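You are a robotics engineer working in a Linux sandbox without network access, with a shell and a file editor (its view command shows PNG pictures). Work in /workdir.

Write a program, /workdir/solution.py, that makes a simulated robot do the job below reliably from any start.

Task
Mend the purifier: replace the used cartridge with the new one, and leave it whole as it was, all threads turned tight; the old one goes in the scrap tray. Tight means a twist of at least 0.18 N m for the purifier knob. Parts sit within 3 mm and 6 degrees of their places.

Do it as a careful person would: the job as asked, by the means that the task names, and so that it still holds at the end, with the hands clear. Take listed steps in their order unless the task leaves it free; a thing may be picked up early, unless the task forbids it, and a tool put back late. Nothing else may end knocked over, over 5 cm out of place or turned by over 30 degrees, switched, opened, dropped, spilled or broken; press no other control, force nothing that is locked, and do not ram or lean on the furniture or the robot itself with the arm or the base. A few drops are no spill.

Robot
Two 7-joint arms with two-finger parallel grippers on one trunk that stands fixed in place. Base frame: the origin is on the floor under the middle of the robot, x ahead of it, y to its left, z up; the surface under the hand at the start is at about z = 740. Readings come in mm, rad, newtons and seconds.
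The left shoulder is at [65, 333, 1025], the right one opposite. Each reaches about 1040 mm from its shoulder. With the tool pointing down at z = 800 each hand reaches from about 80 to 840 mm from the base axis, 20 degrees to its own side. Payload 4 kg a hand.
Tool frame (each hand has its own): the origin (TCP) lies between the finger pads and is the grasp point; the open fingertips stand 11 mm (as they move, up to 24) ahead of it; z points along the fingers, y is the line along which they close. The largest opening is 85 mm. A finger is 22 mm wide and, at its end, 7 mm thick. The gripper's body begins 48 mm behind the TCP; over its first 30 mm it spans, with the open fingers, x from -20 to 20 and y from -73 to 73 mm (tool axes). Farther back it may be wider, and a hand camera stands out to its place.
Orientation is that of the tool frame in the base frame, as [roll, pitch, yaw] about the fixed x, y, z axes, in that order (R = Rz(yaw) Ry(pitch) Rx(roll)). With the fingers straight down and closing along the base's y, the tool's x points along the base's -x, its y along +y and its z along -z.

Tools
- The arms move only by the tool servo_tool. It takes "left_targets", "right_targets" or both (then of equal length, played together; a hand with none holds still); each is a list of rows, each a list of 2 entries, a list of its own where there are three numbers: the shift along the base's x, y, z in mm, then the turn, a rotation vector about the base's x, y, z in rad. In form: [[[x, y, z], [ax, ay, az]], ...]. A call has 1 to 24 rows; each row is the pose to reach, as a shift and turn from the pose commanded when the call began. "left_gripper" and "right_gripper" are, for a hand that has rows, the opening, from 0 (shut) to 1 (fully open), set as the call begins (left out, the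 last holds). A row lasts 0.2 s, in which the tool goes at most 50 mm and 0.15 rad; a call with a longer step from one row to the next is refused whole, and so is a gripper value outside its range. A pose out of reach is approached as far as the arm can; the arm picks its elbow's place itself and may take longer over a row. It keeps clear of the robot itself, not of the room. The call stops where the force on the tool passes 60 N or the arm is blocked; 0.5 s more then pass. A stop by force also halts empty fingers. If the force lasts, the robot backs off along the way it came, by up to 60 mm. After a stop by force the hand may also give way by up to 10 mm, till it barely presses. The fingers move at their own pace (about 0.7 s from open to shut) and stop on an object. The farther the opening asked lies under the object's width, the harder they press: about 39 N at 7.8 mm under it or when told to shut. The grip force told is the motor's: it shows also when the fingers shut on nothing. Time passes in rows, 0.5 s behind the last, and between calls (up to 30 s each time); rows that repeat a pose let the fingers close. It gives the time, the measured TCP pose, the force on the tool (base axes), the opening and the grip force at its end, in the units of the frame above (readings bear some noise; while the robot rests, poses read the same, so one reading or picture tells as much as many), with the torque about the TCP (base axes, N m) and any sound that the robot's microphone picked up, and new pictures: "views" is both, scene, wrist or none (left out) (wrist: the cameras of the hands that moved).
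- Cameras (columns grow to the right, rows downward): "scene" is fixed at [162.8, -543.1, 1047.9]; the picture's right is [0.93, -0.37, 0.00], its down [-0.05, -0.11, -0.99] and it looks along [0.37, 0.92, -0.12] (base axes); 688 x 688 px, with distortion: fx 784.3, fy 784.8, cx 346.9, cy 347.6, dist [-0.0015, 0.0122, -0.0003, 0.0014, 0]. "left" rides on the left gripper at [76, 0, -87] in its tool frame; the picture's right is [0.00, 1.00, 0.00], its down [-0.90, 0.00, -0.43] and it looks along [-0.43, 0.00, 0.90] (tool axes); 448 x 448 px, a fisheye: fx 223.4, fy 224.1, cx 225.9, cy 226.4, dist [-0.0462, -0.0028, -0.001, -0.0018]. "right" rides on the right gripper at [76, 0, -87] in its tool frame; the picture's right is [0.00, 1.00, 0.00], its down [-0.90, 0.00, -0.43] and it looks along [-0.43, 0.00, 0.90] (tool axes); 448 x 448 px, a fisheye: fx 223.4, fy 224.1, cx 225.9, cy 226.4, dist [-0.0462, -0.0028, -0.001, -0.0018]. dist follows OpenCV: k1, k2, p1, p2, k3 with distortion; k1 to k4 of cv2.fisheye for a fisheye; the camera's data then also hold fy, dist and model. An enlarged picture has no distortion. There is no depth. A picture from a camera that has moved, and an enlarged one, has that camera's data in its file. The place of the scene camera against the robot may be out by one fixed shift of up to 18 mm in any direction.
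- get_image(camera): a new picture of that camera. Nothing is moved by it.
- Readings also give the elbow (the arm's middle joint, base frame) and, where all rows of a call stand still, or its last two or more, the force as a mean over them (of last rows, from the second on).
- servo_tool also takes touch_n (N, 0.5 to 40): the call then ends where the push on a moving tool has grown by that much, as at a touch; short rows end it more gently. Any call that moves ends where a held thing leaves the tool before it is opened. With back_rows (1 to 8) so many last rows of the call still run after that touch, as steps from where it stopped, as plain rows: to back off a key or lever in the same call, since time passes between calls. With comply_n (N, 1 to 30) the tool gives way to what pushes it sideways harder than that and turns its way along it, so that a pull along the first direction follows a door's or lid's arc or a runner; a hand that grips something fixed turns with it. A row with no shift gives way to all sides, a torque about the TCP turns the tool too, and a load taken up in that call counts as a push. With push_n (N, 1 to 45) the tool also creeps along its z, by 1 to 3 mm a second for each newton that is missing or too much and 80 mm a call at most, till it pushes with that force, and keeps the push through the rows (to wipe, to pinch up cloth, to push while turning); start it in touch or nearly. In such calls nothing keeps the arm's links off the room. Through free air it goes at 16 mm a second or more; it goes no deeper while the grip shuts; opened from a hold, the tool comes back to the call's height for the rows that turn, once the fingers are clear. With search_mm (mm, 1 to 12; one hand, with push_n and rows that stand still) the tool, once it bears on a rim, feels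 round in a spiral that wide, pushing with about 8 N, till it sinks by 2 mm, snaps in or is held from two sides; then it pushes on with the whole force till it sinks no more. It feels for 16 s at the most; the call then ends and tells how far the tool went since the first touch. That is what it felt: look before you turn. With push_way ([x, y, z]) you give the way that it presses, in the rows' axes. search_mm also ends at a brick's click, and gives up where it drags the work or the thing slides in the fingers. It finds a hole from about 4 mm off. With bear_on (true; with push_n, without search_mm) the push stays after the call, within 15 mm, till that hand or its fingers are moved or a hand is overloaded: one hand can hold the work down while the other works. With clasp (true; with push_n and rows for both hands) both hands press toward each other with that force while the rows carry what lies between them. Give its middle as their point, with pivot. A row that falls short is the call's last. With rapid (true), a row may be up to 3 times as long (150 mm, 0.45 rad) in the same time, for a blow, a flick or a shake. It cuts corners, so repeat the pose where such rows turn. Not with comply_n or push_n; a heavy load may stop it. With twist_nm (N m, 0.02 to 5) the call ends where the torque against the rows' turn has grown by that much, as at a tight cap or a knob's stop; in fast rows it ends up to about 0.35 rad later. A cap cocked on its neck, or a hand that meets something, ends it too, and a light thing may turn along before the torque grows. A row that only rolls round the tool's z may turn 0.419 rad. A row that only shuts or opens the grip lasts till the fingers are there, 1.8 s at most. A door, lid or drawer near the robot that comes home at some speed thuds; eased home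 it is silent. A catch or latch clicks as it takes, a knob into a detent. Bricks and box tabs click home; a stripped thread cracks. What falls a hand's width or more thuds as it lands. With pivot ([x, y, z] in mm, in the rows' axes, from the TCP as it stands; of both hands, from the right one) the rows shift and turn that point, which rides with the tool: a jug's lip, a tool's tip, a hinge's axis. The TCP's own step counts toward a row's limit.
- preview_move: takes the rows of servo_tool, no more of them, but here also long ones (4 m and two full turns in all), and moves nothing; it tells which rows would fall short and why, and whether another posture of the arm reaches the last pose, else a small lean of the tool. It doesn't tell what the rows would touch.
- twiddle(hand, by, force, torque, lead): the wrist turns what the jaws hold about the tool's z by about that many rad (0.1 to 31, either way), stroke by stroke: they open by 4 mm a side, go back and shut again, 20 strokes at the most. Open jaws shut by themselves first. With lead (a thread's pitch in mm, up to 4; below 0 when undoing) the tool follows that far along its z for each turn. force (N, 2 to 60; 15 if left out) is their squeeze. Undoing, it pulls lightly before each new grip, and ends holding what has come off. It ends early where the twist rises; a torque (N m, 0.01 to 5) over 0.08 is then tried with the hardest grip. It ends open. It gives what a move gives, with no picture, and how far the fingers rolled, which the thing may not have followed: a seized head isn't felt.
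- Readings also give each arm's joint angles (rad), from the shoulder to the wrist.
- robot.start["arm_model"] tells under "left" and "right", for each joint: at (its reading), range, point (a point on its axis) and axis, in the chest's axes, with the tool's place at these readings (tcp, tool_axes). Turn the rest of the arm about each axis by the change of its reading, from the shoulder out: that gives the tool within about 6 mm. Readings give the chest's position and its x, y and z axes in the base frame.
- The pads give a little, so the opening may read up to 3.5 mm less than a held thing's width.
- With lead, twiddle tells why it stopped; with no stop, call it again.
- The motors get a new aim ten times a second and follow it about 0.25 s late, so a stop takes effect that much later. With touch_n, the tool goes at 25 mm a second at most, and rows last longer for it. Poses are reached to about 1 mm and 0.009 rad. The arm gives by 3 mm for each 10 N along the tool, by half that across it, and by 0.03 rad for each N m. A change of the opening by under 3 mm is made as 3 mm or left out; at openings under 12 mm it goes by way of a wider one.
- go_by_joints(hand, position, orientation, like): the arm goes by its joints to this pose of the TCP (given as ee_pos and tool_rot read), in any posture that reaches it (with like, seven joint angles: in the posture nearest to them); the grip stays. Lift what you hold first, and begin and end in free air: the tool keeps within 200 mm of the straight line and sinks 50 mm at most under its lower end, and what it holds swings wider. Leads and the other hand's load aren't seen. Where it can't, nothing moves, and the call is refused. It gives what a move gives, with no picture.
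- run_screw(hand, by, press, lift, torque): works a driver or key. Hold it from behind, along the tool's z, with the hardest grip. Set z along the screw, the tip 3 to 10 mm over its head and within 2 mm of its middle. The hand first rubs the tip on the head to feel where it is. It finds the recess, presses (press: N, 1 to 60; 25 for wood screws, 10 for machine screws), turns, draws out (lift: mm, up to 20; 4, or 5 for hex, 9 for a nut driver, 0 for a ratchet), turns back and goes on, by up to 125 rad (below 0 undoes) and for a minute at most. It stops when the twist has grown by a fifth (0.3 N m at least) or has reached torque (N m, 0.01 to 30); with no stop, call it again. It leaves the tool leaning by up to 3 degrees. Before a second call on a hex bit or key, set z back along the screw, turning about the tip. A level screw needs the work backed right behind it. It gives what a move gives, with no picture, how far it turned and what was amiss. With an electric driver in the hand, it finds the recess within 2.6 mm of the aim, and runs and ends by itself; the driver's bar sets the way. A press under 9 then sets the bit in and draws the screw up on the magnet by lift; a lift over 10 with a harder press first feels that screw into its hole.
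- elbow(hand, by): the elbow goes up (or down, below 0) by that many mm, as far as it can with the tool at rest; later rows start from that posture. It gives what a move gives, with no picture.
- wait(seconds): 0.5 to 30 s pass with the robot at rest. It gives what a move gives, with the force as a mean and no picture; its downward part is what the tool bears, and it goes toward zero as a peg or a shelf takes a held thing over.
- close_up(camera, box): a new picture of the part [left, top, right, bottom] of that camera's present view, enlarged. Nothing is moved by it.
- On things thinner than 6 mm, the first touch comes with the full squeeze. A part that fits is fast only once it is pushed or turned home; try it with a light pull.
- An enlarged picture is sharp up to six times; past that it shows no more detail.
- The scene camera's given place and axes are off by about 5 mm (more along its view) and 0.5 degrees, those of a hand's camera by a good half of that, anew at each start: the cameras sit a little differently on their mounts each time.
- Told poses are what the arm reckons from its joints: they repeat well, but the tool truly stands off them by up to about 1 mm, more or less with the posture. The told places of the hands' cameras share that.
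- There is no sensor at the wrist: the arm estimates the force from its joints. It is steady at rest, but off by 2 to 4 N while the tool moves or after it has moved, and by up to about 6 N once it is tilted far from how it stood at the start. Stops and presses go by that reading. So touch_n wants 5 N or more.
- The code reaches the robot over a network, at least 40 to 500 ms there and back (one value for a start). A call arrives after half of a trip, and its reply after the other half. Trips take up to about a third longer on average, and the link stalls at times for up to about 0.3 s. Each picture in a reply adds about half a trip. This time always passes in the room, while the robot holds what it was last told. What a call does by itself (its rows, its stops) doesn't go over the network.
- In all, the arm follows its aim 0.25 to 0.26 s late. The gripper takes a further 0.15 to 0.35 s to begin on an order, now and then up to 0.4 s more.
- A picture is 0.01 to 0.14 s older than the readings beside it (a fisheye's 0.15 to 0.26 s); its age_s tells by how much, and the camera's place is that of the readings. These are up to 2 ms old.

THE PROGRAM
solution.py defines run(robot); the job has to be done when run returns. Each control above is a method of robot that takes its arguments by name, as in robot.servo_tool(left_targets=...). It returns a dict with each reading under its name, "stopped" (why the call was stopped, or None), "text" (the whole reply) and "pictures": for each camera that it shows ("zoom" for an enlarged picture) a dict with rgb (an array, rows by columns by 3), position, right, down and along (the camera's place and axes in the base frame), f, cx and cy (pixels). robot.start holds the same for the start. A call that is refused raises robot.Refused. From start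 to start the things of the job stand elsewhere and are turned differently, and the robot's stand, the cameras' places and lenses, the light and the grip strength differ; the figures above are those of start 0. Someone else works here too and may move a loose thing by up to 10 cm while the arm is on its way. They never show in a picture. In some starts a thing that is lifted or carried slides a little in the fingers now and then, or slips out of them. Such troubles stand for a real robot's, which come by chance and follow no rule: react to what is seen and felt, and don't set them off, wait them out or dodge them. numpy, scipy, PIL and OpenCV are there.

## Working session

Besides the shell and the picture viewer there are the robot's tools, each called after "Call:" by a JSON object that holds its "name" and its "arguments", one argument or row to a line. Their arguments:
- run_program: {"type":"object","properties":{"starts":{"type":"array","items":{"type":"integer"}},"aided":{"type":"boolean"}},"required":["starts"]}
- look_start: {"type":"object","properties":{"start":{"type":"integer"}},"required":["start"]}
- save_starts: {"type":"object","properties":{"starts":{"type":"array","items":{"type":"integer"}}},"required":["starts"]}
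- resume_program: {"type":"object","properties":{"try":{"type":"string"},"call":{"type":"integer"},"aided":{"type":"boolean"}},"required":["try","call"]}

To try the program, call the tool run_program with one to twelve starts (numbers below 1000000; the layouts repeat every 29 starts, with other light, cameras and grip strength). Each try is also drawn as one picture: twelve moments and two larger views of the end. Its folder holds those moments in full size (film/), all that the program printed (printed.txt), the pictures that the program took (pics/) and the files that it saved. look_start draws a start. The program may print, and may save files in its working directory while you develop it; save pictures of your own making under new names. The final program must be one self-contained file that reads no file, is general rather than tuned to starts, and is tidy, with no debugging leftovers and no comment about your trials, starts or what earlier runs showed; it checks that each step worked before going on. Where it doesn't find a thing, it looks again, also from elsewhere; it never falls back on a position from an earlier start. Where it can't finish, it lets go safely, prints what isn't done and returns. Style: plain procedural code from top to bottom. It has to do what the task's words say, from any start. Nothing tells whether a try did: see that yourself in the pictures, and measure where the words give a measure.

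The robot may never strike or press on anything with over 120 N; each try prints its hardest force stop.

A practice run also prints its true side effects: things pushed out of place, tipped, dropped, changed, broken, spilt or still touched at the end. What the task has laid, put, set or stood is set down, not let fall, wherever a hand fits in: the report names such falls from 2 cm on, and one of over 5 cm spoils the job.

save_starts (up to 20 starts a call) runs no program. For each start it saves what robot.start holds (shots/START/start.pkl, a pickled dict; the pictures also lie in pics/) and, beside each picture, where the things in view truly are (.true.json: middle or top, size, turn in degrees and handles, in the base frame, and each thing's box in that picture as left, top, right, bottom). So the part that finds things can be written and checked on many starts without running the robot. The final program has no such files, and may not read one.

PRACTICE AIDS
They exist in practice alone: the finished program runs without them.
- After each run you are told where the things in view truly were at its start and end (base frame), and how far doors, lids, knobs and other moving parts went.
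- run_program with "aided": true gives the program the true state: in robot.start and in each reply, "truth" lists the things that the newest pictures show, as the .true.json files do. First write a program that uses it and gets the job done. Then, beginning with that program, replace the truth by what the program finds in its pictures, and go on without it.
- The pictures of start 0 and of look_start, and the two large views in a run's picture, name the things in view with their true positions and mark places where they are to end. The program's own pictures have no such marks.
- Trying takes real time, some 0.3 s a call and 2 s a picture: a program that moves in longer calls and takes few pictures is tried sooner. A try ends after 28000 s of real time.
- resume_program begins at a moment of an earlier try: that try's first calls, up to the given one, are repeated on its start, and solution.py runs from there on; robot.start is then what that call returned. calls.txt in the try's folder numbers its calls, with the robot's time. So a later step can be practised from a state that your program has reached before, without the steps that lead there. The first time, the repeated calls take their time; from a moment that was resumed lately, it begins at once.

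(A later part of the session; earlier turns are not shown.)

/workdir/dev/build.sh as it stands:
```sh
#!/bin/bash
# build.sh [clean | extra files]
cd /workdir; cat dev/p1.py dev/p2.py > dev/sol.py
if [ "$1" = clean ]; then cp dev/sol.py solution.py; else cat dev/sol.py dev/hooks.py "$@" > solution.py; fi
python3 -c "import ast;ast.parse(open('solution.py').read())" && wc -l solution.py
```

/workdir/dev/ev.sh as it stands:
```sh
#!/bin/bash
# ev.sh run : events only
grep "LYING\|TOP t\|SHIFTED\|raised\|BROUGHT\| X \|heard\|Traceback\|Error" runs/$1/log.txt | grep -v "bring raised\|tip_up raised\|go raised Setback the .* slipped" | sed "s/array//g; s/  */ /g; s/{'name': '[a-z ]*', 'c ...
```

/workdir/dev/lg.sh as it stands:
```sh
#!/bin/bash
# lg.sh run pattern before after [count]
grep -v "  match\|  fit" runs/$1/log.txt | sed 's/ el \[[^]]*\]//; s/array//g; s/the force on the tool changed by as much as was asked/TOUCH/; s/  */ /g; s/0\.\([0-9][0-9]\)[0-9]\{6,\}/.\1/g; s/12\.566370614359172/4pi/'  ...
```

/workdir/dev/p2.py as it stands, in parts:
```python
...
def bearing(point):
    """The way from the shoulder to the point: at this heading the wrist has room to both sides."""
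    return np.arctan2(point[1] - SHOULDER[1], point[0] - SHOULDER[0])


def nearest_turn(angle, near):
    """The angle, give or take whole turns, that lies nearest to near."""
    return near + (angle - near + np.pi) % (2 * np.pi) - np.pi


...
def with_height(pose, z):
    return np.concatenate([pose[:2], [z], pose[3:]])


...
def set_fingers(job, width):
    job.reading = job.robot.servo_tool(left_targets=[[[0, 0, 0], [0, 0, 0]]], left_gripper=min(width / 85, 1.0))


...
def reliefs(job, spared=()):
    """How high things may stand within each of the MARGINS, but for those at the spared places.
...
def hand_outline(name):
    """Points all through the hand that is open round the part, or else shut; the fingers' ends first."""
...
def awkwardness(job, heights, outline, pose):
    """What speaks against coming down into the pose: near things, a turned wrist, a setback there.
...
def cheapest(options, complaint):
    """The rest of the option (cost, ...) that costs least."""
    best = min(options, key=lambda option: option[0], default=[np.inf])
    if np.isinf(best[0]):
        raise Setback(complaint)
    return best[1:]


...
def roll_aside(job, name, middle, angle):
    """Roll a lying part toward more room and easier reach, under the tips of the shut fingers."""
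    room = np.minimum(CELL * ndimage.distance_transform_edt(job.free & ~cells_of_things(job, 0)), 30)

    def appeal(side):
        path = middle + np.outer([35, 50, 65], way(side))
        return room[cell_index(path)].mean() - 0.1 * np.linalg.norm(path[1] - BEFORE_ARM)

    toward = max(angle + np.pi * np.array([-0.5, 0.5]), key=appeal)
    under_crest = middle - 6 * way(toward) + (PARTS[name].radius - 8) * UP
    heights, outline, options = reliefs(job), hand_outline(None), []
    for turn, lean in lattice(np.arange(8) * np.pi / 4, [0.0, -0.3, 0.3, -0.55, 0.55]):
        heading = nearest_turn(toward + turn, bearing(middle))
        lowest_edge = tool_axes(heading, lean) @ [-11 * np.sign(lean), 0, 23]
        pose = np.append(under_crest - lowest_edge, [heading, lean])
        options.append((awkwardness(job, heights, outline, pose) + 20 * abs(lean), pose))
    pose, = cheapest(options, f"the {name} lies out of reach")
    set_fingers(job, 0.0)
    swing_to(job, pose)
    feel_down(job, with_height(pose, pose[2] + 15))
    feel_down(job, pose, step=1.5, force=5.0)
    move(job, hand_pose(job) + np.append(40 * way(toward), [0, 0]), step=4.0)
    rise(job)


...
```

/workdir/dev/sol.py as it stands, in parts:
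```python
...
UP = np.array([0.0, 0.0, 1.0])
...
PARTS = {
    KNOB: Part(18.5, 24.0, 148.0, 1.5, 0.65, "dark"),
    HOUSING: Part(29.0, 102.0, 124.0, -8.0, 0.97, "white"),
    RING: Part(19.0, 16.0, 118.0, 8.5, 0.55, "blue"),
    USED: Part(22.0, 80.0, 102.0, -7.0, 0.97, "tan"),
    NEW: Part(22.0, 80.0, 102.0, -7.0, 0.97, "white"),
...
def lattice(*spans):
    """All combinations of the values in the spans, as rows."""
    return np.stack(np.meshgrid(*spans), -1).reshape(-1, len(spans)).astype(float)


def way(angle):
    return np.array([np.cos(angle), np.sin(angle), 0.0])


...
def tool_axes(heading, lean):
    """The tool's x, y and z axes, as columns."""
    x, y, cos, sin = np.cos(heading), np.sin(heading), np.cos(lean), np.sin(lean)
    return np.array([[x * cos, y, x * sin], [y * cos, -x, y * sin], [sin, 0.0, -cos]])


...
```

```bash
cd /workdir; dev/ev.sh 047_start211 150; dev/lg.sh 047_start211 "TOP toward" 0 14 1 200
```

```text
 21 469.0 locate raised Setback the new cartridge doesn't show where it was
 21 469.0 LYING new cartridge [844.05 334.52 762. ] -81 1.02  [846.0, 335.0, 762.0], 'yaw': 13.0, 'tilt': 90
 23 473.8 LYING new cartridge [840.57 337.69 762. ] 89 0.98  [846.0, 335.0, 762.0], 'yaw': 13.0, 'tilt': 90
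 23 473.8 TOP toward 89
 50 513.9 locate raised Setback the new cartridge doesn't show where it was
 50 513.9 LYING new cartridge [837.15 334.28 762. ] -82 1.01  [839.0, 334.0, 761.0], 'yaw': 12.0, 'tilt': 90
 52 518.8 LYING new cartridge [832.36 336.57 762. ] -76 0.98  [839.0, 334.0, 761.0], 'yaw': 12.0, 'tilt': 90
 52 518.8 TOP toward 104
 79 558.9 locate raised Setback the new cartridge doesn't show where it was
 79 558.9 LYING new cartridge [845.17 336.52 762. ] -87 1.02  [849.0, 337.0, 761.0], 'yaw': 9.0, 'tilt': 90
 81 563.8 LYING new cartridge [845.14 338.57 762. ] -80 0.99  [849.0, 337.0, 761.0], 'yaw': 9.0, 'tilt': 90
 81 563.8 TOP toward 100
108 604.4 locate raised Setback the new cartridge doesn't show where it was
108 604.4 LYING new cartridge [845.7 336.32 762. ] -86 1.02  [849.0, 337.0, 761.0], 'yaw': 9.0, 'tilt': 90
110 609.1 LYING new cartridge [849.73 337.41 762. ] -60 0.90  [849.0, 337.0, 761.0], 'yaw': 9.0, 'tilt': 90
110 609.1 TOP toward 120
138 651.7 locate raised Setback the new cartridge doesn't show where it was
138 651.7 LYING new cartridge [800.38 323.01 762. ] -79 1.04  [801.0, 323.0, 761.0], 'yaw': 10.0, 'tilt': 90
140 656.0 LYING new cartridge [800.79 322.38 762. ] -80 1.05  [801.0, 323.0, 761.0], 'yaw': 10.0, 'tilt': 90
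140 656.0 TOP toward 100
168 697.6 locate raised Setback the new cartridge doesn't show where it was
168 697.6 LYING new cartridge [780.49 321.13 762. ] -79 1.04  [780.0, 319.0, 762.0], 'yaw': 10.0, 'tilt': 90
170 702.8 LYING new cartridge [778.5 319.8 762. ] -80 1.05  [780.0, 319.0, 762.0], 'yaw': 10.0, 'tilt': 90
170 702.8 TOP toward 100
196 742.8 locate raised Setback the new cartridge doesn't show where it was
196 742.8 LYING new cartridge [727.52 309.58 762. ] -79 1.04  [728.0, 311.0, 761.0], 'yaw': 11.0, 'tilt': 90
198 747.1 LYING new cartridge [727.97 310.15 762. ] -79 1.05  [728.0, 311.0, 761.0], 'yaw': 11.0, 'tilt': 90
198 747.1 TOP toward 101
216 801.2 SHIFTED new cartridge [732.75 286.12 770. -1.37 0. ] [712.91 367.48 770. 1.62 0. ]
235 821.7 locate raised Setback the new cartridge doesn't show where it was
235 821.7 LYING new cartridge [714.77 344.94 762. ] -88 1.04  [715.0, 343.0, 761.0], 'yaw': -178.0, 'tilt': 90
237 825.8 LYING new cartridge [714.44 343.17 762. ] -87 1.05  [715.0, 343.0, 761.0], 'yaw': -178.0, 'tilt': 90
237 825.8 TOP toward -87
255 877.1 SHIFTED new cartridge [715.81 318.2 770. -1.52 -0.68] [699. 238. 805. -0.15 0.84]
292 932.6 BROUGHT new cartridge foot {'new cartridge': (([618., 116., 842.]), 0, -157.0)
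 23 473.8 TOP toward 89
 24 476.1 servo 1 {'left_gripper': 0.0} [813.6, 334.0, 925.4] [-3.135, -0.454, 0.0] F [-0.1, -0.8, 0.1] Tz 0.05 w 0.0 23.1 j7 0.01 
 25 477.5 servo 3 [813.6, 334.3, 924.5] [-3.138, -0.314, 0.002] F [-1.6, -1.0, 0.4] Tz 0.09 w 0.0 23.5 j7 0.01 
 26 478.6 servo 2 [843.7, 338.0, 925.3] [3.137, -0.384, -0.023] F [-0.6, 0.3, 2.3] Tz -0.1 w 0.0 22.7 j7 0.054 
 27 480.0 servo 3 [844.0, 337.5, 924.9] [3.14, -0.553, -0.025] F [0.4, 1.2, 0.5] Tz -0.07 w 0.0 22.5 j7 0.063 
 28 485.3 servo 23 {'touch_n': 7.0} [843.9, 336.9, 816.2] [3.14, -0.551, -0.025] F [-0.4, -0.2, 2.3] Tz 0.14 w 0.0 22.5 j7 0.072 
 29 488.1 servo 11 {'touch_n': 5.0} [844.6, 337.6, 810.0] [-3.138, -0.554, -0.028] F [-0.1, 0.3, 3.2] Tz 0.14 w 0.0 23.5 j7 0.072 ['stopped in row 10 (left hand): TOUCH']
 30 489.8 servo 7 {'touch_n': 5.0} [845.0, 337.7, 810.1] [3.14, -0.548, -0.016] F [0.4, 0.0, 3.1] Tz 0.07 w 0.0 23.0 j7 0.061 ['stopped in row 5 (left hand): TOUCH']
 31 492.7 servo 11 [804.5, 338.8, 809.7] [3.14, -0.548, -0.016] F [0.2, -1.6, 1.8] Tz 0.19 w 0.0 22.9 j7 0.066 
 32 494.9 servo 7 [804.3, 338.0, 925.5] [-3.14, -0.543, -0.018] F [0.3, 0.0, 2.1] Tz 0.09 w 0.0 23.1 j7 0.054 
 33 496.6 servo 4 [804.5, 338.5, 925.0] [3.138, -0.22, -0.019] F [0.6, -0.7, 0.1] Tz 0.12 w 0.0 22.4 j7 0.044 
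 34 499.6 servo 11 [460.1, 299.4, 1060.4] [-3.14, 0.002, -0.002] F [-0.3, -1.1, 0.7] Tz 0.1 w 0.0 22.5 j7 -0.075 
 36 501.7 servo 5 [619.7, 300.8, 1059.4] [-3.14, 0.005, -0.002] F [-0.3, -0.9, -0.8] Tz 0.08 w 0.0 23.0 j7 -0.045 
 38 504.2 servo 6 [620.5, 129.2, 1060.2] [3.139, -0.006, 0.002] F [-1.7, -0.1, 0.8] Tz 0.04 w 0.0 22.9 j7 -0.342 
 40 506.5 servo 6 [459.3, 130.7, 1059.9] [-3.141, 0.0, 0.002] F [0.5, -1.5, 1.2] Tz 0.08 w 0.0 22.4 j7 -0.471 
```

View /workdir/runs/047_start211/film.png

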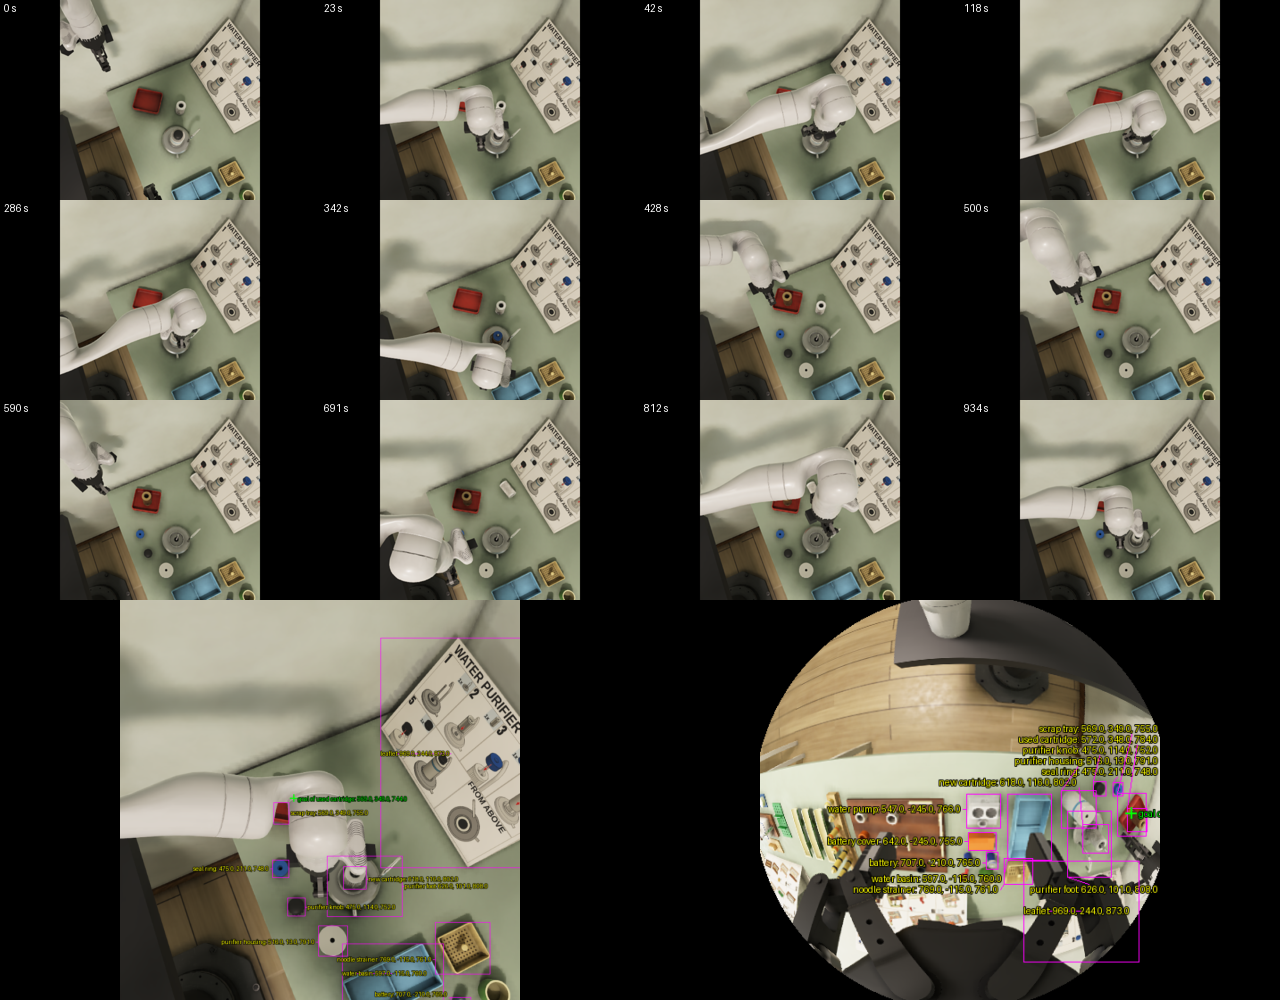

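```bash
cd /workdir; python3 - <<'E'
p='dev/p2.py'; s=open(p).read()
def rep(a,b):
    global s
    assert s.count(a)==1,(a,s.count(a)); s=s.replace(a,b)
i=s.index('    under_crest = middle'); j=s.index('    pose, = cheapest(options, f"the {name} lies out of reach")\n    set_fingers(job, 0.0)')
s=s[:i]+'''    heights, outline, options = reliefs(job), hand_outline(None), []
    for turn, lean, behind in lattice(np.arange(8) * np.pi / 4, [0.0, -0.3, 0.3, -0.55, 0.55], [0.6, 0.25]):
        heading = nearest_turn(toward + turn, bearing(middle))
        lowest_edge = tool_axes(heading, lean) @ [-11 * np.sign(lean), 0, 23]
        point = middle + PARTS[name].radius * (0.5 * UP - behind * way(toward))
        pose = np.append(point - lowest_edge, [heading, lean])
        options.append((awkwardness(job, heights, outline, pose) + 20 * abs(lean) - 50 * behind, pose))
'''+s[j:]
rep("with_height(pose, pose[2] + 15))","with_height(pose, pose[2] + 20))")
open(p,'w').write(s)
E
dev/build.sh dev/xr.py
```

```text
1308 solution.py
```

Call:
{"name": "resume_program", "arguments": {
  "try": "045_start211",
  "call": 136,
  "aided": true
}}

```text
start 211: the program ran to its end; ended at 1011 s after 309 calls; force stops 0; side effects: none; picture: runs/048_start211/film.png
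truly, at the start (base frame, mm): purifier foot middle [626.0, 101.0, 808.0], turned -123.0 degrees; new cartridge middle [699.0, 241.0, 780.0], turned -119.0 degrees; purifier housing middle [618.0, 116.0, 813.0], turned -123.0 degrees; purifier knob middle [618.0, 116.0, 876.0], turned -123.0 degrees; scrap tray top [573.0, 346.0, 744.0], turned 143.0 degrees; scrap tray middle [573.0, 346.0, 755.0], turned 143.0 degrees; water basin middle [597.0, -115.0, 760.0], turned -90.0 degrees; water pump middle [547.0, -245.0, 766.0], turned -90.0 degrees; battery cover middle [642.0, -245.0, 755.0], turned -90.0 degrees
truly, at the end (base frame, mm): purifier foot middle [626.0, 101.0, 808.0], turned -123.0 degrees; new cartridge middle [618.0, 116.0, 802.0], turned 7.0 degrees; seal ring middle [473.0, 211.0, 748.0], turned -108.0 degrees; purifier housing middle [516.0, 13.0, 791.0], turned -137.0 degrees; purifier knob middle [475.0, 114.0, 752.0], turned -74.0 degrees; used cartridge middle [572.0, 348.0, 784.0], turned -100.0 degrees; scrap tray top [569.0, 349.0, 744.0], turned 146.0 degrees; scrap tray middle [569.0, 349.0, 755.0], turned 146.0 degrees; water basin middle [597.0, -115.0, 760.0], turned -90.0 degrees; noodle strainer middle [769.0, -115.0, 761.0], turned -90.0 degrees; water pump middle [547.0, -245.0, 766.0], turned -90.0 degrees; battery middle [707.0, -210.0, 765.0], turned -90.0 degrees; battery cover middle [642.0, -245.0, 755.0], turned -90.0 degrees; leaflet middle [969.0, 244.0, 873.0], turned -88.0 degrees
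Setback: test
Setback: the new cartridge won't stand up
Setback: the new cartridge slipped out of the fingers
```

```bash
cd /workdir; dev/ev.sh 048_start211 150;  dev/lg.sh 048_start211 "TOP toward" 0 9 2 200
```

```text
 21 469.0 locate raised Setback the new cartridge doesn't show where it was
 21 469.0 LYING new cartridge [843.76 334.09 762. ] -80 1.02  [846.0, 335.0, 762.0], 'yaw': 13.0, 'tilt': 90
 23 473.9 LYING new cartridge [841.07 308.63 762. ] 90 0.85  [846.0, 335.0, 762.0], 'yaw': 13.0, 'tilt': 90
 23 473.9 TOP toward 90
 50 514.9 locate raised Setback the new cartridge doesn't show where it was
 50 514.9 LYING new cartridge [837.31 335.06 762. ] -81 1.01  [840.0, 334.0, 761.0], 'yaw': 13.0, 'tilt': 90
 52 519.6 LYING new cartridge [835.14 337.87 762. ] -80 1.01  [840.0, 334.0, 761.0], 'yaw': 13.0, 'tilt': 90
 52 519.6 TOP toward 100
 79 560.7 locate raised Setback the new cartridge doesn't show where it was
 79 560.7 LYING new cartridge [798.83 326.94 762. ] -76 1.04  [799.0, 325.0, 761.0], 'yaw': -166.0, 'tilt': 90
 81 565.1 LYING new cartridge [798.75 324.76 762. ] -77 1.05  [799.0, 325.0, 761.0], 'yaw': -166.0, 'tilt': 90
 81 565.1 TOP toward 103
108 606.1 locate raised Setback the new cartridge doesn't show where it was
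108 606.1 LYING new cartridge [746.12 312.36 762. ] -75 1.05  [747.0, 313.0, 762.0], 'yaw': -165.0, 'tilt': 90
110 610.4 LYING new cartridge [746.25 311.91 762. ] -75 1.05  [747.0, 313.0, 762.0], 'yaw': -165.0, 'tilt': 90
110 610.4 TOP toward 105
133 680.8 SHIFTED new cartridge [743.11 323.75 770. 1.83 -0.25] [713.55 315.76 770. -1.61 -0.25]
152 702.1 locate raised Setback the new cartridge doesn't show where it was
152 702.1 LYING new cartridge [718.83 328.67 762. ] 88 1.04  [719.0, 328.0, 762.0], 'yaw': -2.0, 'tilt': 90
154 706.4 LYING new cartridge [718.47 327.86 762. ] 87 1.05  [719.0, 328.0, 762.0], 'yaw': -2.0, 'tilt': 90
154 706.4 TOP toward 267
172 758.6 SHIFTED new cartridge [717.17 302.89 770. -1.62 -0.68] [702. 235. 805. -0.15 0.84]
212 810.9 locate raised Setback the new cartridge doesn't show where it was
212 810.9 LYING new cartridge [743.61 332.55 762. ] 71 1.05  [743.0, 331.0, 762.0], 'yaw': 160.0, 'tilt': 90
214 815.1 LYING new cartridge [743.15 330.66 762. ] 71 1.05  [743.0, 331.0, 762.0], 'yaw': 160.0, 'tilt': 90
214 815.1 TOP toward 71
233 871.9 SHIFTED new cartridge [743.15 330.66 770. 1.24 0. ] [531. 184. 770. -2.71 0. ]
252 894.2 locate raised Setback the new cartridge doesn't show where it was
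252 894.2 LYING new cartridge [531.48 183.76 762. ] 25 1.04  [532.0, 184.0, 761.0], 'yaw': -65.0, 'tilt': 90
254 897.8 LYING new cartridge [532.79 183.3 762. ] 27 1.04  [532.0, 184.0, 761.0], 'yaw': -65.0, 'tilt': 90
254 897.8 TOP toward 207
272 953.7 SHIFTED new cartridge [510.52 171.93 770. -2.67 -0.68] [711. 277. 805. 0.31 0.84]
309 1010.2 BROUGHT new cartridge foot {'new cartridge': (([618., 116., 842.]), 0, 7.0)
 23 473.9 TOP toward 90
 24 476.5 servo 1 {'left_gripper': 0.0} [812.5, 334.5, 925.1] [-3.135, -0.454, -0.005] F [0.3, -1.1, 1.2] Tz 0.1 w 0.0 23.3 j7 0.019 
 25 477.9 servo 3 [813.0, 334.2, 925.0] [3.138, -0.318, 0.0] F [-1.5, -1.0, 0.1] Tz 0.06 w 0.0 23.2 j7 0.019 
 26 479.2 servo 3 [851.5, 308.2, 924.3] [-3.136, -0.38, 0.004] F [0.4, -0.5, 1.4] Tz 0.12 w 0.0 22.8 j7 -0.031 
 27 480.6 servo 3 [851.8, 309.1, 925.9] [3.136, -0.555, 0.0] F [0.2, 0.4, 1.6] Tz 0.01 w 0.0 22.9 j7 -0.021 
 28 485.9 servo 23 {'touch_n': 7.0} [851.6, 308.6, 818.1] [-3.133, -0.551, -0.007] F [-0.8, -1.9, 0.8] Tz 0.14 w 0.0 22.5 j7 -0.031 
 29 488.6 servo 15 {'touch_n': 5.0} [852.1, 308.3, 809.8] [3.142, -0.548, -0.002] F [0.9, -1.0, 3.2] Tz 0.13 w 0.0 23.5 j7 -0.026 ['stopped in row 9 (left hand): TOUCH']
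 30 490.5 servo 9 {'touch_n': 5.0} [852.0, 308.3, 809.8] [3.14, -0.553, -0.002] F [1.6, -1.8, 2.3] Tz 0.18 w 0.0 23.0 j7 -0.026 ['stopped in row 6 (left hand): TOUCH']
 31 493.6 servo 12 [811.4, 308.5, 809.7] [3.14, -0.555, -0.002] F [-0.4, -1.0, 1.6] Tz 0.1 w 0.0 23.1 j7 -0.028 
 32 495.8 servo 7 [811.7, 308.5, 924.8] [3.14, -0.552, -0.002] F [1.2, 0.1, 0.5] Tz 0.09 w 0.0 23.1 j7 -0.028 
--
 52 519.6 TOP toward 100
 53 521.1 servo 1 {'left_gripper': 0.0} [806.3, 334.7, 925.0] [-3.14, -0.444, -0.004] F [-0.8, -0.3, 1.7] Tz 0.03 w 0.0 22.9 j7 0.026 
 54 522.5 servo 3 [806.6, 335.1, 924.8] [-3.14, -0.316, -0.002] F [0.3, -2.6, 1.9] Tz 0.24 w 0.0 22.1 j7 0.023 
 55 523.9 servo 3 [845.3, 339.0, 924.5] [3.136, -0.384, 0.188] F [1.8, 0.7, 1.3] Tz 0.01 w 0.0 22.4 j7 -0.187 
 56 525.2 servo 3 [845.6, 340.3, 925.5] [-3.138, -0.546, 0.179] F [0.2, 1.8, 1.5] Tz -0.12 w 0.0 22.8 j7 -0.216 
 57 530.6 servo 23 {'touch_n': 7.0} [845.2, 340.0, 818.1] [3.14, -0.552, 0.183] F [-0.8, -0.3, 1.5] Tz 0.13 w 0.0 23.1 j7 -0.236 
 58 534.1 servo 15 {'touch_n': 5.0} [846.4, 339.8, 806.1] [3.138, -0.552, 0.183] F [-0.2, -0.8, 2.6] Tz 0.13 w 0.0 22.8 j7 -0.237 ['stopped in row 14 (left hand): TOUCH']
 59 536.1 servo 7 {'touch_n': 5.0} [846.3, 340.1, 806.0] [-3.14, -0.555, 0.182] F [-1.1, -1.1, 2.7] Tz 0.13 w 0.0 22.6 j7 -0.241 ['stopped in row 6 (left hand): TOUCH']
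 60 539.2 servo 12 [806.5, 332.2, 806.1] [-3.135, -0.55, 0.178] F [2.3, -0.4, 1.4] Tz 0.2 w 0.0 22.7 j7 -0.264 
 61 541.4 servo 7 [806.3, 332.7, 925.1] [3.138, -0.55, 0.183] F [-0.6, 0.0, 2.1] Tz 0.04 w 0.0 23.0 j7 -0.234 
```

```bash
cd /workdir; dev/build.sh clean; wc -l solution.py; awk 'length>120' solution.py | head; python3 -m pyflakes solution.py 2>&1 | head; sed -n 1,420p solution.py
```

```text
1223 solution.py
1223 solution.py
python3.13: No module named pyflakes
"""Replace the cartridge of the water purifier.

The left hand takes the purifier apart (knob, housing, seal ring, used cartridge), stands the
used cartridge in the scrap tray and builds the purifier up again round the new one. Every thing
is measured with the hand's camera just before it is taken or built upon.

Lengths are in mm, angles in rad. A thing's place is the middle of its top. A pose of the hand is
[x, y, z, heading, lean]: the heading is the way from the TCP to the camera seen from above, the
lean tips the fingers from straight down toward that way.
"""
from collections import namedtuple
from contextlib import suppress
from types import SimpleNamespace

import cv2
import numpy as np
from scipy import ndimage
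from scipy.optimize import least_squares
from scipy.spatial.transform import Rotation

# ---------------------------------------------------------------- the robot and the things

TABLE = 740.0
UP = np.array([0.0, 0.0, 1.0])
SHOULDER = np.array([65.0, 333.0, 1025.0])
UPPER_ARM, FOREARM, HAND_LENGTH = 421.0, 317.0, 310.0
ARM_SPAN = (265.0, 715.0)               # shoulder to wrist, with a little to spare
WRIST_BEND = 1.9
ELBOW_ROOM = 75.0
CAMERA = np.array([76.0, 0.0, -87.0])   # in the tool frame
ROD_TOP = TABLE + 135.0
TRAVEL = ROD_TOP + 22.0                 # nothing that the hand carries hangs lower on the way
TRAY_FLOOR = 4.0
IN_TRAY = 45.0                          # a thing this near to the tray's middle is in it
PITCH = 1.25
THREAD = 7.0                            # a loose knob rests this far over its seat
TIGHT = 0.18                            # N m
TIP = np.array([-0.7, 0.87])            # two leans of the hand, a quarter turn apart

# One half of the hand behind its fingers, as boxes in the tool frame: body, camera, plug, neck, wrist.
HAND = [[(-20, 20), (0, 74), (-80, -48)], [(30, 102), (0, 25), (-110, -72)],
        [(-72, -20), (0, 30), (-120, -78)], [(-55, 55), (0, 55), (-250, -130)], [(-65, 65), (0, 65), (-370, -260)]]
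MARGINS = np.array([-6, 0, 6, 12, 18, 27])
CRAMPED = 30.0                          # the awkwardness of a pose in which the hand would just touch a thing

KNOB, HOUSING, RING = "knob", "housing", "seal ring"
USED, NEW, FOOT, TRAY = "used cartridge", "new cartridge", "foot", "scrap tray"

# seat: its top over the table when built in; grip: the TCP's height over its top when held;
# tip: the share of a quarter turn from which, having lain on its side, it settles upright
Part = namedtuple("Part", "radius height seat grip tip colour")
PARTS = {
    KNOB: Part(18.5, 24.0, 148.0, 1.5, 0.65, "dark"),
    HOUSING: Part(29.0, 102.0, 124.0, -8.0, 0.97, "white"),
    RING: Part(19.0, 16.0, 118.0, 8.5, 0.55, "blue"),
    USED: Part(22.0, 80.0, 102.0, -7.0, 0.97, "tan"),
    NEW: Part(22.0, 80.0, 102.0, -7.0, 0.97, "white"),
    FOOT: Part(65.0, 22.0, 22.0, None, None, "white"),
    TRAY: Part(85.0, 30.0, None, None, None, "red"),
}

# Circular edges: radius, depth under the top, and which side of them the camera sees.
CARTRIDGE_RIMS = [(22.0, 0.7, "far"), (21.3, 0.0, "near"), (22.0, 7.3, "near"), (12.2, 0.0, "all"), (10.0, 2.5, "far")]
RIMS = {
    KNOB: [(18.7, 6.0, "far"), (18.7, 7.3, "near"), (18.7, 24.0, "near")],
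    HOUSING: [(29.0, 0.4, "far"), (28.6, 0.0, "near"), (29.1, 24.3, "near"), (29.1, 32.3, "near"), (4.7, 0.0, "all")],
    RING: [(19.0, 0.7, "far"), (18.3, 0.0, "near"), (19.0, 15.5, "near"), (6.4, 0.0, "all")],
    USED: CARTRIDGE_RIMS,
    NEW: CARTRIDGE_RIMS,
    FOOT: [(65.0, 8.0, "all")],
}

# Colours on circles round a thing's place: colour, radius, and the share of the circle it needs.
LOOKS = {
    KNOB: [("dark", 7, 0.6), ("dark", 14, 0.7), ("not dark", 24, 0.6)],
    HOUSING: [("white", 13, 0.7), ("white", 24, 0.7)],
    RING: [("blue", 11, 0.7), ("blue", 16, 0.8), ("not blue", 25, 0.6)],
    USED: [("tan", 15, 0.7), ("tan", 19, 0.7), ("not tan", 28, 0.5)],
    NEW: [("dark", 7, 0.5), ("white", 15, 0.8), ("white", 19, 0.8)],
    FOOT: [("not table", 25, 0.6), ("not table", 42, 0.6), ("white", 52, 0.5), ("table", 72, 0.6)],
    TRAY: [("red", 35, 0.6), ("red", 45, 0.8), ("red", 52, 0.8), ("not red", 90, 0.9)],
}
FAIR_MATCH, GOOD_MATCH = 0.4, 0.75      # scores of such looks, where 1 is a full match

# The middle line of the spout: outward from the rod, to the left of that, height over the table.
BEND = np.linspace(0.0, np.pi, 13)
SPOUT = np.stack([55 + 18.5 * (1 - np.cos(BEND)), 19 * (1 - np.cos(BEND)), 95 + 26 * np.sin(BEND)], 1)

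# The map of the table: one point for each cell.
CELL = 3.0
GRID = np.stack(np.meshgrid(np.arange(150, 1000, CELL), np.arange(-200, 680, CELL), indexing="ij"), -1)
BEFORE_ARM = np.array([510.0, 250.0, TABLE])    # where the left hand works with ease
WORK_AREA = (np.abs(GRID - BEFORE_ARM[:2]) < [110, 190]).all(-1)


class Setback(Exception):
    """A step went wrong; it may be tried again."""


class Stuck(Exception):
    """The job can't be finished."""


def at_height(xy, z):
    xy = np.asarray(xy, float)[..., :2]
    return np.concatenate([xy, np.full(xy.shape[:-1] + (1,), float(z))], -1)


def circle(count):
    angles = np.linspace(0, 2 * np.pi, count, endpoint=False)
    return np.stack([np.cos(angles), np.sin(angles), np.zeros(count)], 1)


def lattice(*spans):
    """All combinations of the values in the spans, as rows."""
    return np.stack(np.meshgrid(*spans), -1).reshape(-1, len(spans)).astype(float)


def way(angle):
    return np.array([np.cos(angle), np.sin(angle), 0.0])


def cells_near(points, radius):
    return np.any([np.linalg.norm(GRID - point[:2], axis=-1) < radius for point in points], 0)


def tool_axes(heading, lean):
    """The tool's x, y and z axes, as columns."""
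    x, y, cos, sin = np.cos(heading), np.sin(heading), np.cos(lean), np.sin(lean)
    return np.array([[x * cos, y, x * sin], [y * cos, -x, y * sin], [sin, 0.0, -cos]])


def spout_line(foot, angle):
    return at_height(foot, TABLE) + Rotation.from_euler("z", angle).apply(SPOUT)


# ---------------------------------------------------------------- pictures

def remounted(picture, mount):
    """The picture with its camera shifted by mount[:3] and turned by mount[3:], in its own axes."""
    axes = np.stack([picture["right"], picture["down"], picture["along"]], 1)
    right, down, along = (axes @ Rotation.from_rotvec(mount[3:]).as_matrix()).T
    return dict(picture, position=picture["position"] + axes @ mount[:3], right=right, down=down, along=along)


def project(picture, points):
    """Pixels of points in a fisheye or an enlarged picture."""
    rays = points - picture["position"]
    x, y, z = rays @ picture["right"], rays @ picture["down"], rays @ picture["along"]
    if picture.get("model") == "fisheye":
        across = np.hypot(x, y) + 1e-9
        angle = np.minimum(np.arctan2(across, z), 1.6)
        scale = angle * np.polyval(np.append(picture["dist"][::-1], 1.0), angle ** 2) / across
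    else:
        scale = 1 / z
    return np.stack([picture["cx"] + picture["f"] * x * scale,
                     picture["cy"] + picture.get("fy", picture["f"]) * y * scale], -1)


def sample(image, pixels):
    """The image's values at pixels given as a table of [column, row]."""
    return cv2.remap(image, pixels.astype(np.float32), None, cv2.INTER_LINEAR)


def tones(picture):
    """Per pixel, in logarithms: red over green, blue over green, and brightness."""
    log = np.log(cv2.GaussianBlur(picture["rgb"].astype(np.float32), (0, 0), 1.0) + 8)
    return np.dstack([log[..., 0] - log[..., 1], log[..., 2] - log[..., 1], log.mean(2)])


def table_tone(pictures, cells):
    """The table's tones: the commonest ones in those cells of the map."""
    points = at_height(GRID[cells], TABLE)[None]
    seen = np.concatenate([sample(tones(picture), project(picture, points))[0] for picture in pictures])
    tone = np.median(seen, 0)
    for _ in range(3):
        off = np.linalg.norm((seen - tone)[:, :2], axis=1)
        tone = np.median(seen[off < off.min() + 0.06], 0)
    return tone


def with_masks(picture, hidden, table):
    """The picture with masks of which pixels have which colour, as compared with the table's tones.

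    hidden: outlines, as points in space, of what blocks the view.
    """
    red, blue, light = np.moveaxis(tones(picture) - table, 2, 0)
    paleness = (0.05 * red + 0.12 * blue) / 0.0169     # 0 on the table, 1 on white and grey things
    off_hue = np.abs(0.92 * red - 0.38 * blue)
    rows, columns = np.indices(red.shape)
    seen = (np.hypot(columns - picture["cx"], rows - picture["cy"]) < 0.48 * len(rows)).astype(np.uint8)
    for points in hidden:
        cv2.fillConvexPoly(seen, cv2.convexHull(project(picture, points).astype(np.int32)), 0)
    grey = (off_hue < 0.2) & (paleness > -0.3) & (paleness < 2.6)
    masks = {
        "seen": seen > 0,
        "table": (off_hue < 0.07) & (paleness > -2) & (paleness < 0.5) & (light > -1.0),
        "white": grey & (paleness > 0.4) & (light > -0.4),
        "dark": (grey & (light < -0.35)) | ((light < -1.0) & (red < 0.4) & (red > -0.3)),
        "blue": (red < 0.1) & (blue - red > 0.28),
        "tan": (red > 0.12) & (red < 0.45) & (blue < -0.15),
        "red": red > 0.5,
    }
    masks["ground"] = masks["table"] | masks["red"]
    return dict(picture, masks={name: (mask & (seen > 0)).astype(np.float32) for name, mask in masks.items()})


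def on_circles(looks, z):
    """Looks with points in place of their radii."""
    return [(colour, radius * circle(16) + z * UP, share) for colour, radius, share in looks]


def lying_looks(name, angle):
    """The colours in and round a part that lies on its side, along the angle."""
    part = PARTS[name]
    half, spread = part.height / 2, np.linspace(-1, 1, 4)
    inside = lattice((half - 3) * spread, (part.radius - 3) * spread)
    beside = lattice((half - 3) * spread, [-part.radius - 5, part.radius + 5])
    beyond = lattice([-1.1 * half - 5, 1.1 * half + 5], (part.radius - 3) * spread)
    looks = [(part.colour, inside, 0.6), ("not ground", inside, 0.8), ("ground", beside, 0.4), ("ground", beyond, 0.4)]
    turn = Rotation.from_euler("z", angle)
    return [(colour, turn.apply(at_height(xy, TABLE + part.radius)), share) for colour, xy, share in looks]


def match(pictures, looks, xy):
    """How well (0 to 1, a little more for a full match) the looks fit at the places xy."""
    score, fullness = np.ones(len(xy)), np.zeros(len(xy))
    for colour, offsets, share in looks:
        points = at_height(xy, 0)[:, None] + offsets
        hits, seen = 0.0, 0.0
        for picture in pictures:
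            pixels = project(picture, points)
            hits = hits + sample(picture["masks"][colour.replace("not ", "")], pixels).sum(1)
            seen = seen + sample(picture["masks"]["seen"], pixels).sum(1)
        part = (seen - hits if colour.startswith("not ") else hits) / np.maximum(seen, 0.75 * len(offsets))
        score *= np.minimum(part / share, 1)
        fullness += part / len(looks)
    return score * (0.8 + 0.25 * fullness)


def best_match(pictures, looks, cells):
    """The place among the map's cells where the looks fit best, and its score."""
    xy = GRID[::2, ::2][cells[::2, ::2]]
    if not len(xy):
        return np.zeros(2), 0.0
    steps = np.linspace(-0.35, 0.35, 33) * max(np.abs(offsets[:, :2]).max() for _, offsets, _ in looks)
    near = xy[np.argmax(match(pictures, looks, xy))] + lattice(steps, steps)
    score = match(pictures, looks, near)
    return np.average(near, 0, np.maximum(score - score.max() + 0.05, 0)), score.max()


def find_lying(pictures, name, cells):
    """Where among the cells a part lies on its side: its middle, the angle of its axis, the score."""
    angles = np.radians(np.arange(0, 180, 7.5))
    places, scores = zip(*(best_match(pictures, lying_looks(name, angle), cells) for angle in angles))
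    middle = places[np.argmax(scores)]
    weights = np.maximum(np.array(scores) - max(scores) + 0.03, 0) * (np.linalg.norm(places - middle, axis=1) < 15)
    return at_height(middle, TABLE + PARTS[name].radius), np.angle(weights @ np.exp(2j * angles)) / 2, max(scores)


def top_end(picture, name, middle, ends):
    """Toward which of the two ends the top of the lying housing or knob is."""
    if name == HOUSING:         # its blue band is near its top
        bands = [middle + PARTS[name].radius * UP + np.outer(np.arange(18, 29), way(end)) for end in ends]
        tone = sample(tones(picture), project(picture, np.array(bands))).mean(1)
        return ends[np.argmax(tone[:, 1] - tone[:, 0])]
    lines = [middle + aside * way(end + np.pi / 2) + np.outer(np.arange(4, 19, 0.25), way(end))
             for end in ends for aside in (-14, 0, 14)]
    like_table = sample(tones(picture), project(picture, np.array(lines))) @ [-2, -4, 1]
    edges = np.argmax(ndimage.gaussian_filter1d(like_table, 3.0, order=1), 1)
    return ends[np.argmax(edges.reshape(2, 3) @ [-1, 2, -1])]      # the knob's dome bulges


def shows_hole(picture, top):
    """Whether the knob's threaded hole faces up."""
    circles = np.stack([top + radius * circle(16) for radius in (2, 8)])
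    middle, around = sample(tones(picture), project(picture, circles))[..., 2]
    return middle.mean() < around.min() - 0.2


def map_of(pictures, colour):
    """The largest patch of the map's cells in which the colour shows."""
    pixels = [project(p, at_height(GRID, TABLE)) for p in pictures]
    votes = sum(sample(p["masks"][colour], at) for p, at in zip(pictures, pixels))
    seen = sum(sample(p["masks"]["seen"], at) for p, at in zip(pictures, pixels))
    cells = (votes > np.maximum(0.4 * seen, 0.5)).astype(np.uint8)
    labels, _ = ndimage.label(ndimage.binary_opening(cv2.medianBlur(cells, 5), iterations=2))
    return labels == 1 + np.argmax(np.bincount(labels.ravel(), minlength=2)[1:])


def table_edges(pictures):
    """The x of the table's front edge and the y of the wall at its left.

    Shadows on the floor and the wall can look green, so the inner estimates count most.
    """
    table, ground, x, y = map_of(pictures, "table"), map_of(pictures, "ground"), GRID[..., 0], GRID[..., 1]
    if table.sum() < 5000:
        raise Setback("the table doesn't show")
    front = np.percentile(np.where(table, x, np.inf).min(0)[table.sum(0) > 60], 65)
    rows = ground.any(1) & (x[:, 0] > front + 20) & (x[:, 0] < front + 320)
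    return front, np.percentile(np.where(ground, y, -np.inf).max(1)[rows], 25)


def spout_angle(pictures, foot):
    """The way in which the spout stands: where its bend shows as a line on any ground."""
    angles = np.radians(np.arange(0, 360, 2.0))
    lines = np.stack([spout_line(foot, angle)[2:] for angle in angles])
    chords = lines[:, -1:] - lines[:, :1]
    side = np.cross(UP, chords / np.linalg.norm(chords, axis=-1, keepdims=True)) * 9
    score = np.zeros(len(angles))
    for picture in pictures:
        tone = tones(picture) * np.float32([3, 3, 1])
        middle, left, right = (sample(tone, project(picture, lines + k * side)) for k in (0, 1, -1))
        ridge = np.minimum(np.linalg.norm(middle - left, axis=-1), np.linalg.norm(middle - right, axis=-1))
        ridge = np.clip(ridge - 0.5 * np.linalg.norm(left - right, axis=-1), 0, 0.3)
        score += (ridge * sample(picture["masks"]["seen"], project(picture, lines))).sum(1)
    return angles[np.argmax(ndimage.gaussian_filter1d(score, 1.0, mode="wrap"))]


def rim_points(name, camera, held):
    """Points on those rims of a thing that a camera sees (in the thing's axes), and their tangents."""
    around = circle(72)
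    if held:
        around = around[np.abs(around[:, 1]) < 0.93]     # the pads hide the rest
    points, tangents = [], []
    for radius, depth, side in RIMS[name]:
        facing = around @ camera > radius
        shown = around[{"all": facing | ~facing, "near": facing, "far": ~facing}[side]][::1 if radius > 8 else 2]
        points.append(radius * shown + depth * UP)
        tangents.append(np.cross(UP, shown))
    return np.concatenate(points), np.concatenate(tangents)


def edge_field(picture, scale):
    """The picture's gradients as xx, 2xy and yy, in units of its grain. scale: pixels to the mm."""
    image = np.log(cv2.GaussianBlur(picture["rgb"].astype(np.float32), (0, 0), max(1.0, 0.2 * scale)) + 25)
    dx, dy = cv2.Sobel(image, -1, 1, 0), cv2.Sobel(image, -1, 0, 1)
    field = np.dstack([(dx * dx).sum(2), 2 * (dx * dy).sum(2), (dy * dy).sum(2)])
    return field / (np.median(field[..., 0] + field[..., 2]) + 1e-6)


def edge_strength(field, pixels, normals):
    weights = np.stack([normals[..., 0] ** 2, normals[..., 0] * normals[..., 1], normals[..., 1] ** 2], -1)
    return np.sqrt(np.maximum((sample(field, pixels) * weights).sum(-1), 0))


def fit_rims(picture, name, top, axes, shifts, tilts=(0.0,), held=False):
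    """Fit a thing's rims to the edges in an enlarged picture.

    The thing is sought at top + axes @ shift, upright along -axes[:, 2] but for a tilt about
    axes[:, 1]; shifts and tilts are the first guesses. A held thing's tilt is fitted too.
    Returns [shift, tilt] and the share of the rims that lies on an edge.
    """
    camera = tool_axes(0, np.mean(tilts)) @ axes.T @ (picture["position"] - top) * [1, -1, -1]
    points, tangents = rim_points(name, camera, held)
    scale = picture["f"] / np.linalg.norm(top - picture["position"])
    field, free = edge_field(picture, scale), 4 if held else 3

    def pixels(shift, tilt, model=points):
        turned = model * [1, -1, -1] @ tool_axes(0, tilt)
        return project(picture, top + (turned + shift) @ axes.T)

    def normals(shift, tilt):
        along = pixels(shift, tilt, points + 0.01 * tangents) - pixels(shift, tilt)
        return along[:, ::-1] * [1, -1] / np.linalg.norm(along, axis=1, keepdims=True)

    def refine(found):
        for band in (1.2, 0.8, 0.5, 0.5):
            normal, steps = normals(found[:3], found[3]), np.linspace(-band, band, 31) * scale
            lines = pixels(found[:3], found[3])[:, None] + normal[:, None] * steps[:, None]
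            strength = edge_strength(field, lines, normal[:, None])
            peak = np.argmax(strength, 1)
            marks = lines[np.arange(len(lines)), peak]
            clear = (strength.max(1) > 2) & (peak > 0) & (peak < len(steps) - 1)
            if clear.sum() < 12:
                return found, 0.0

            def misses(values):
                values = np.append(values, found[free:])
                return ((pixels(values[:3], values[3]) - marks) * normal).sum(1)[clear] / scale

            found[:free] = least_squares(misses, found[:free], loss="cauchy", f_scale=0.15,
                                         x_scale=[1, 1, 3, 0.03][:free], max_nfev=15).x
        return found, np.sum(np.abs(misses(found[:free])) < 0.3) / len(points)

    # For the rough search, faint and strong edges count alike.
    even = field / (cv2.GaussianBlur(field[..., 0] + field[..., 2], (0, 0), scale) + 9)[..., None]
    even = cv2.GaussianBlur(even, (0, 0), 0.35 * scale)
    guesses = np.concatenate([np.column_stack([shifts, np.full(len(shifts), tilt)]) for tilt in tilts])
    scores = np.concatenate([edge_strength(even, pixels(shifts[:, None], tilt), normals(np.zeros(3), tilt)).mean(1)
                             for tilt in tilts])
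    return max((refine(guess) for guess in guesses[np.argsort(-scores)[:5]]), key=lambda fit: fit[1])


def fit_standing(picture, name, guess):
    """The top of an upright thing near guess as its rims show it, and the share of them that fits."""
    steps, axes = np.linspace(-10, 10, 31), tool_axes(0, 0)
    found, share = fit_rims(picture, name, guess, axes, lattice(steps, steps, [-8, -4, 0, 4, 8]))
    return guess + axes @ found[:3], share


def on_level(picture, point, z):
    """Where the ray from the camera through the point meets the height z."""
    ray = point - picture["position"]
    return picture["position"] + ray * (z - picture["position"][2]) / ray[2]


def solve_mount(views, z):
    """The error of the camera's mount from views (picture, fitted point) of one point at height z."""
    marks = [project(picture, point) for picture, point in views]

    def misses(values):
        point = at_height(values[6:], z)
        errors = [(project(remounted(picture, values[:6]), point) - mark)
                  * np.linalg.norm(point - picture["position"]) / picture["f"]
                  for (picture, _), mark in zip(views, marks)]
        return np.concatenate(errors + [0.15 * values[:6] / [2.5, 2.5, 2.5, 0.005, 0.005, 0.005]])

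    start = np.append(np.zeros(6), np.mean([point[:2] for _, point in views], 0))
    solution = least_squares(misses, start, x_scale=[1, 1, 1, 0.005, 0.005, 0.005, 1, 1])
```

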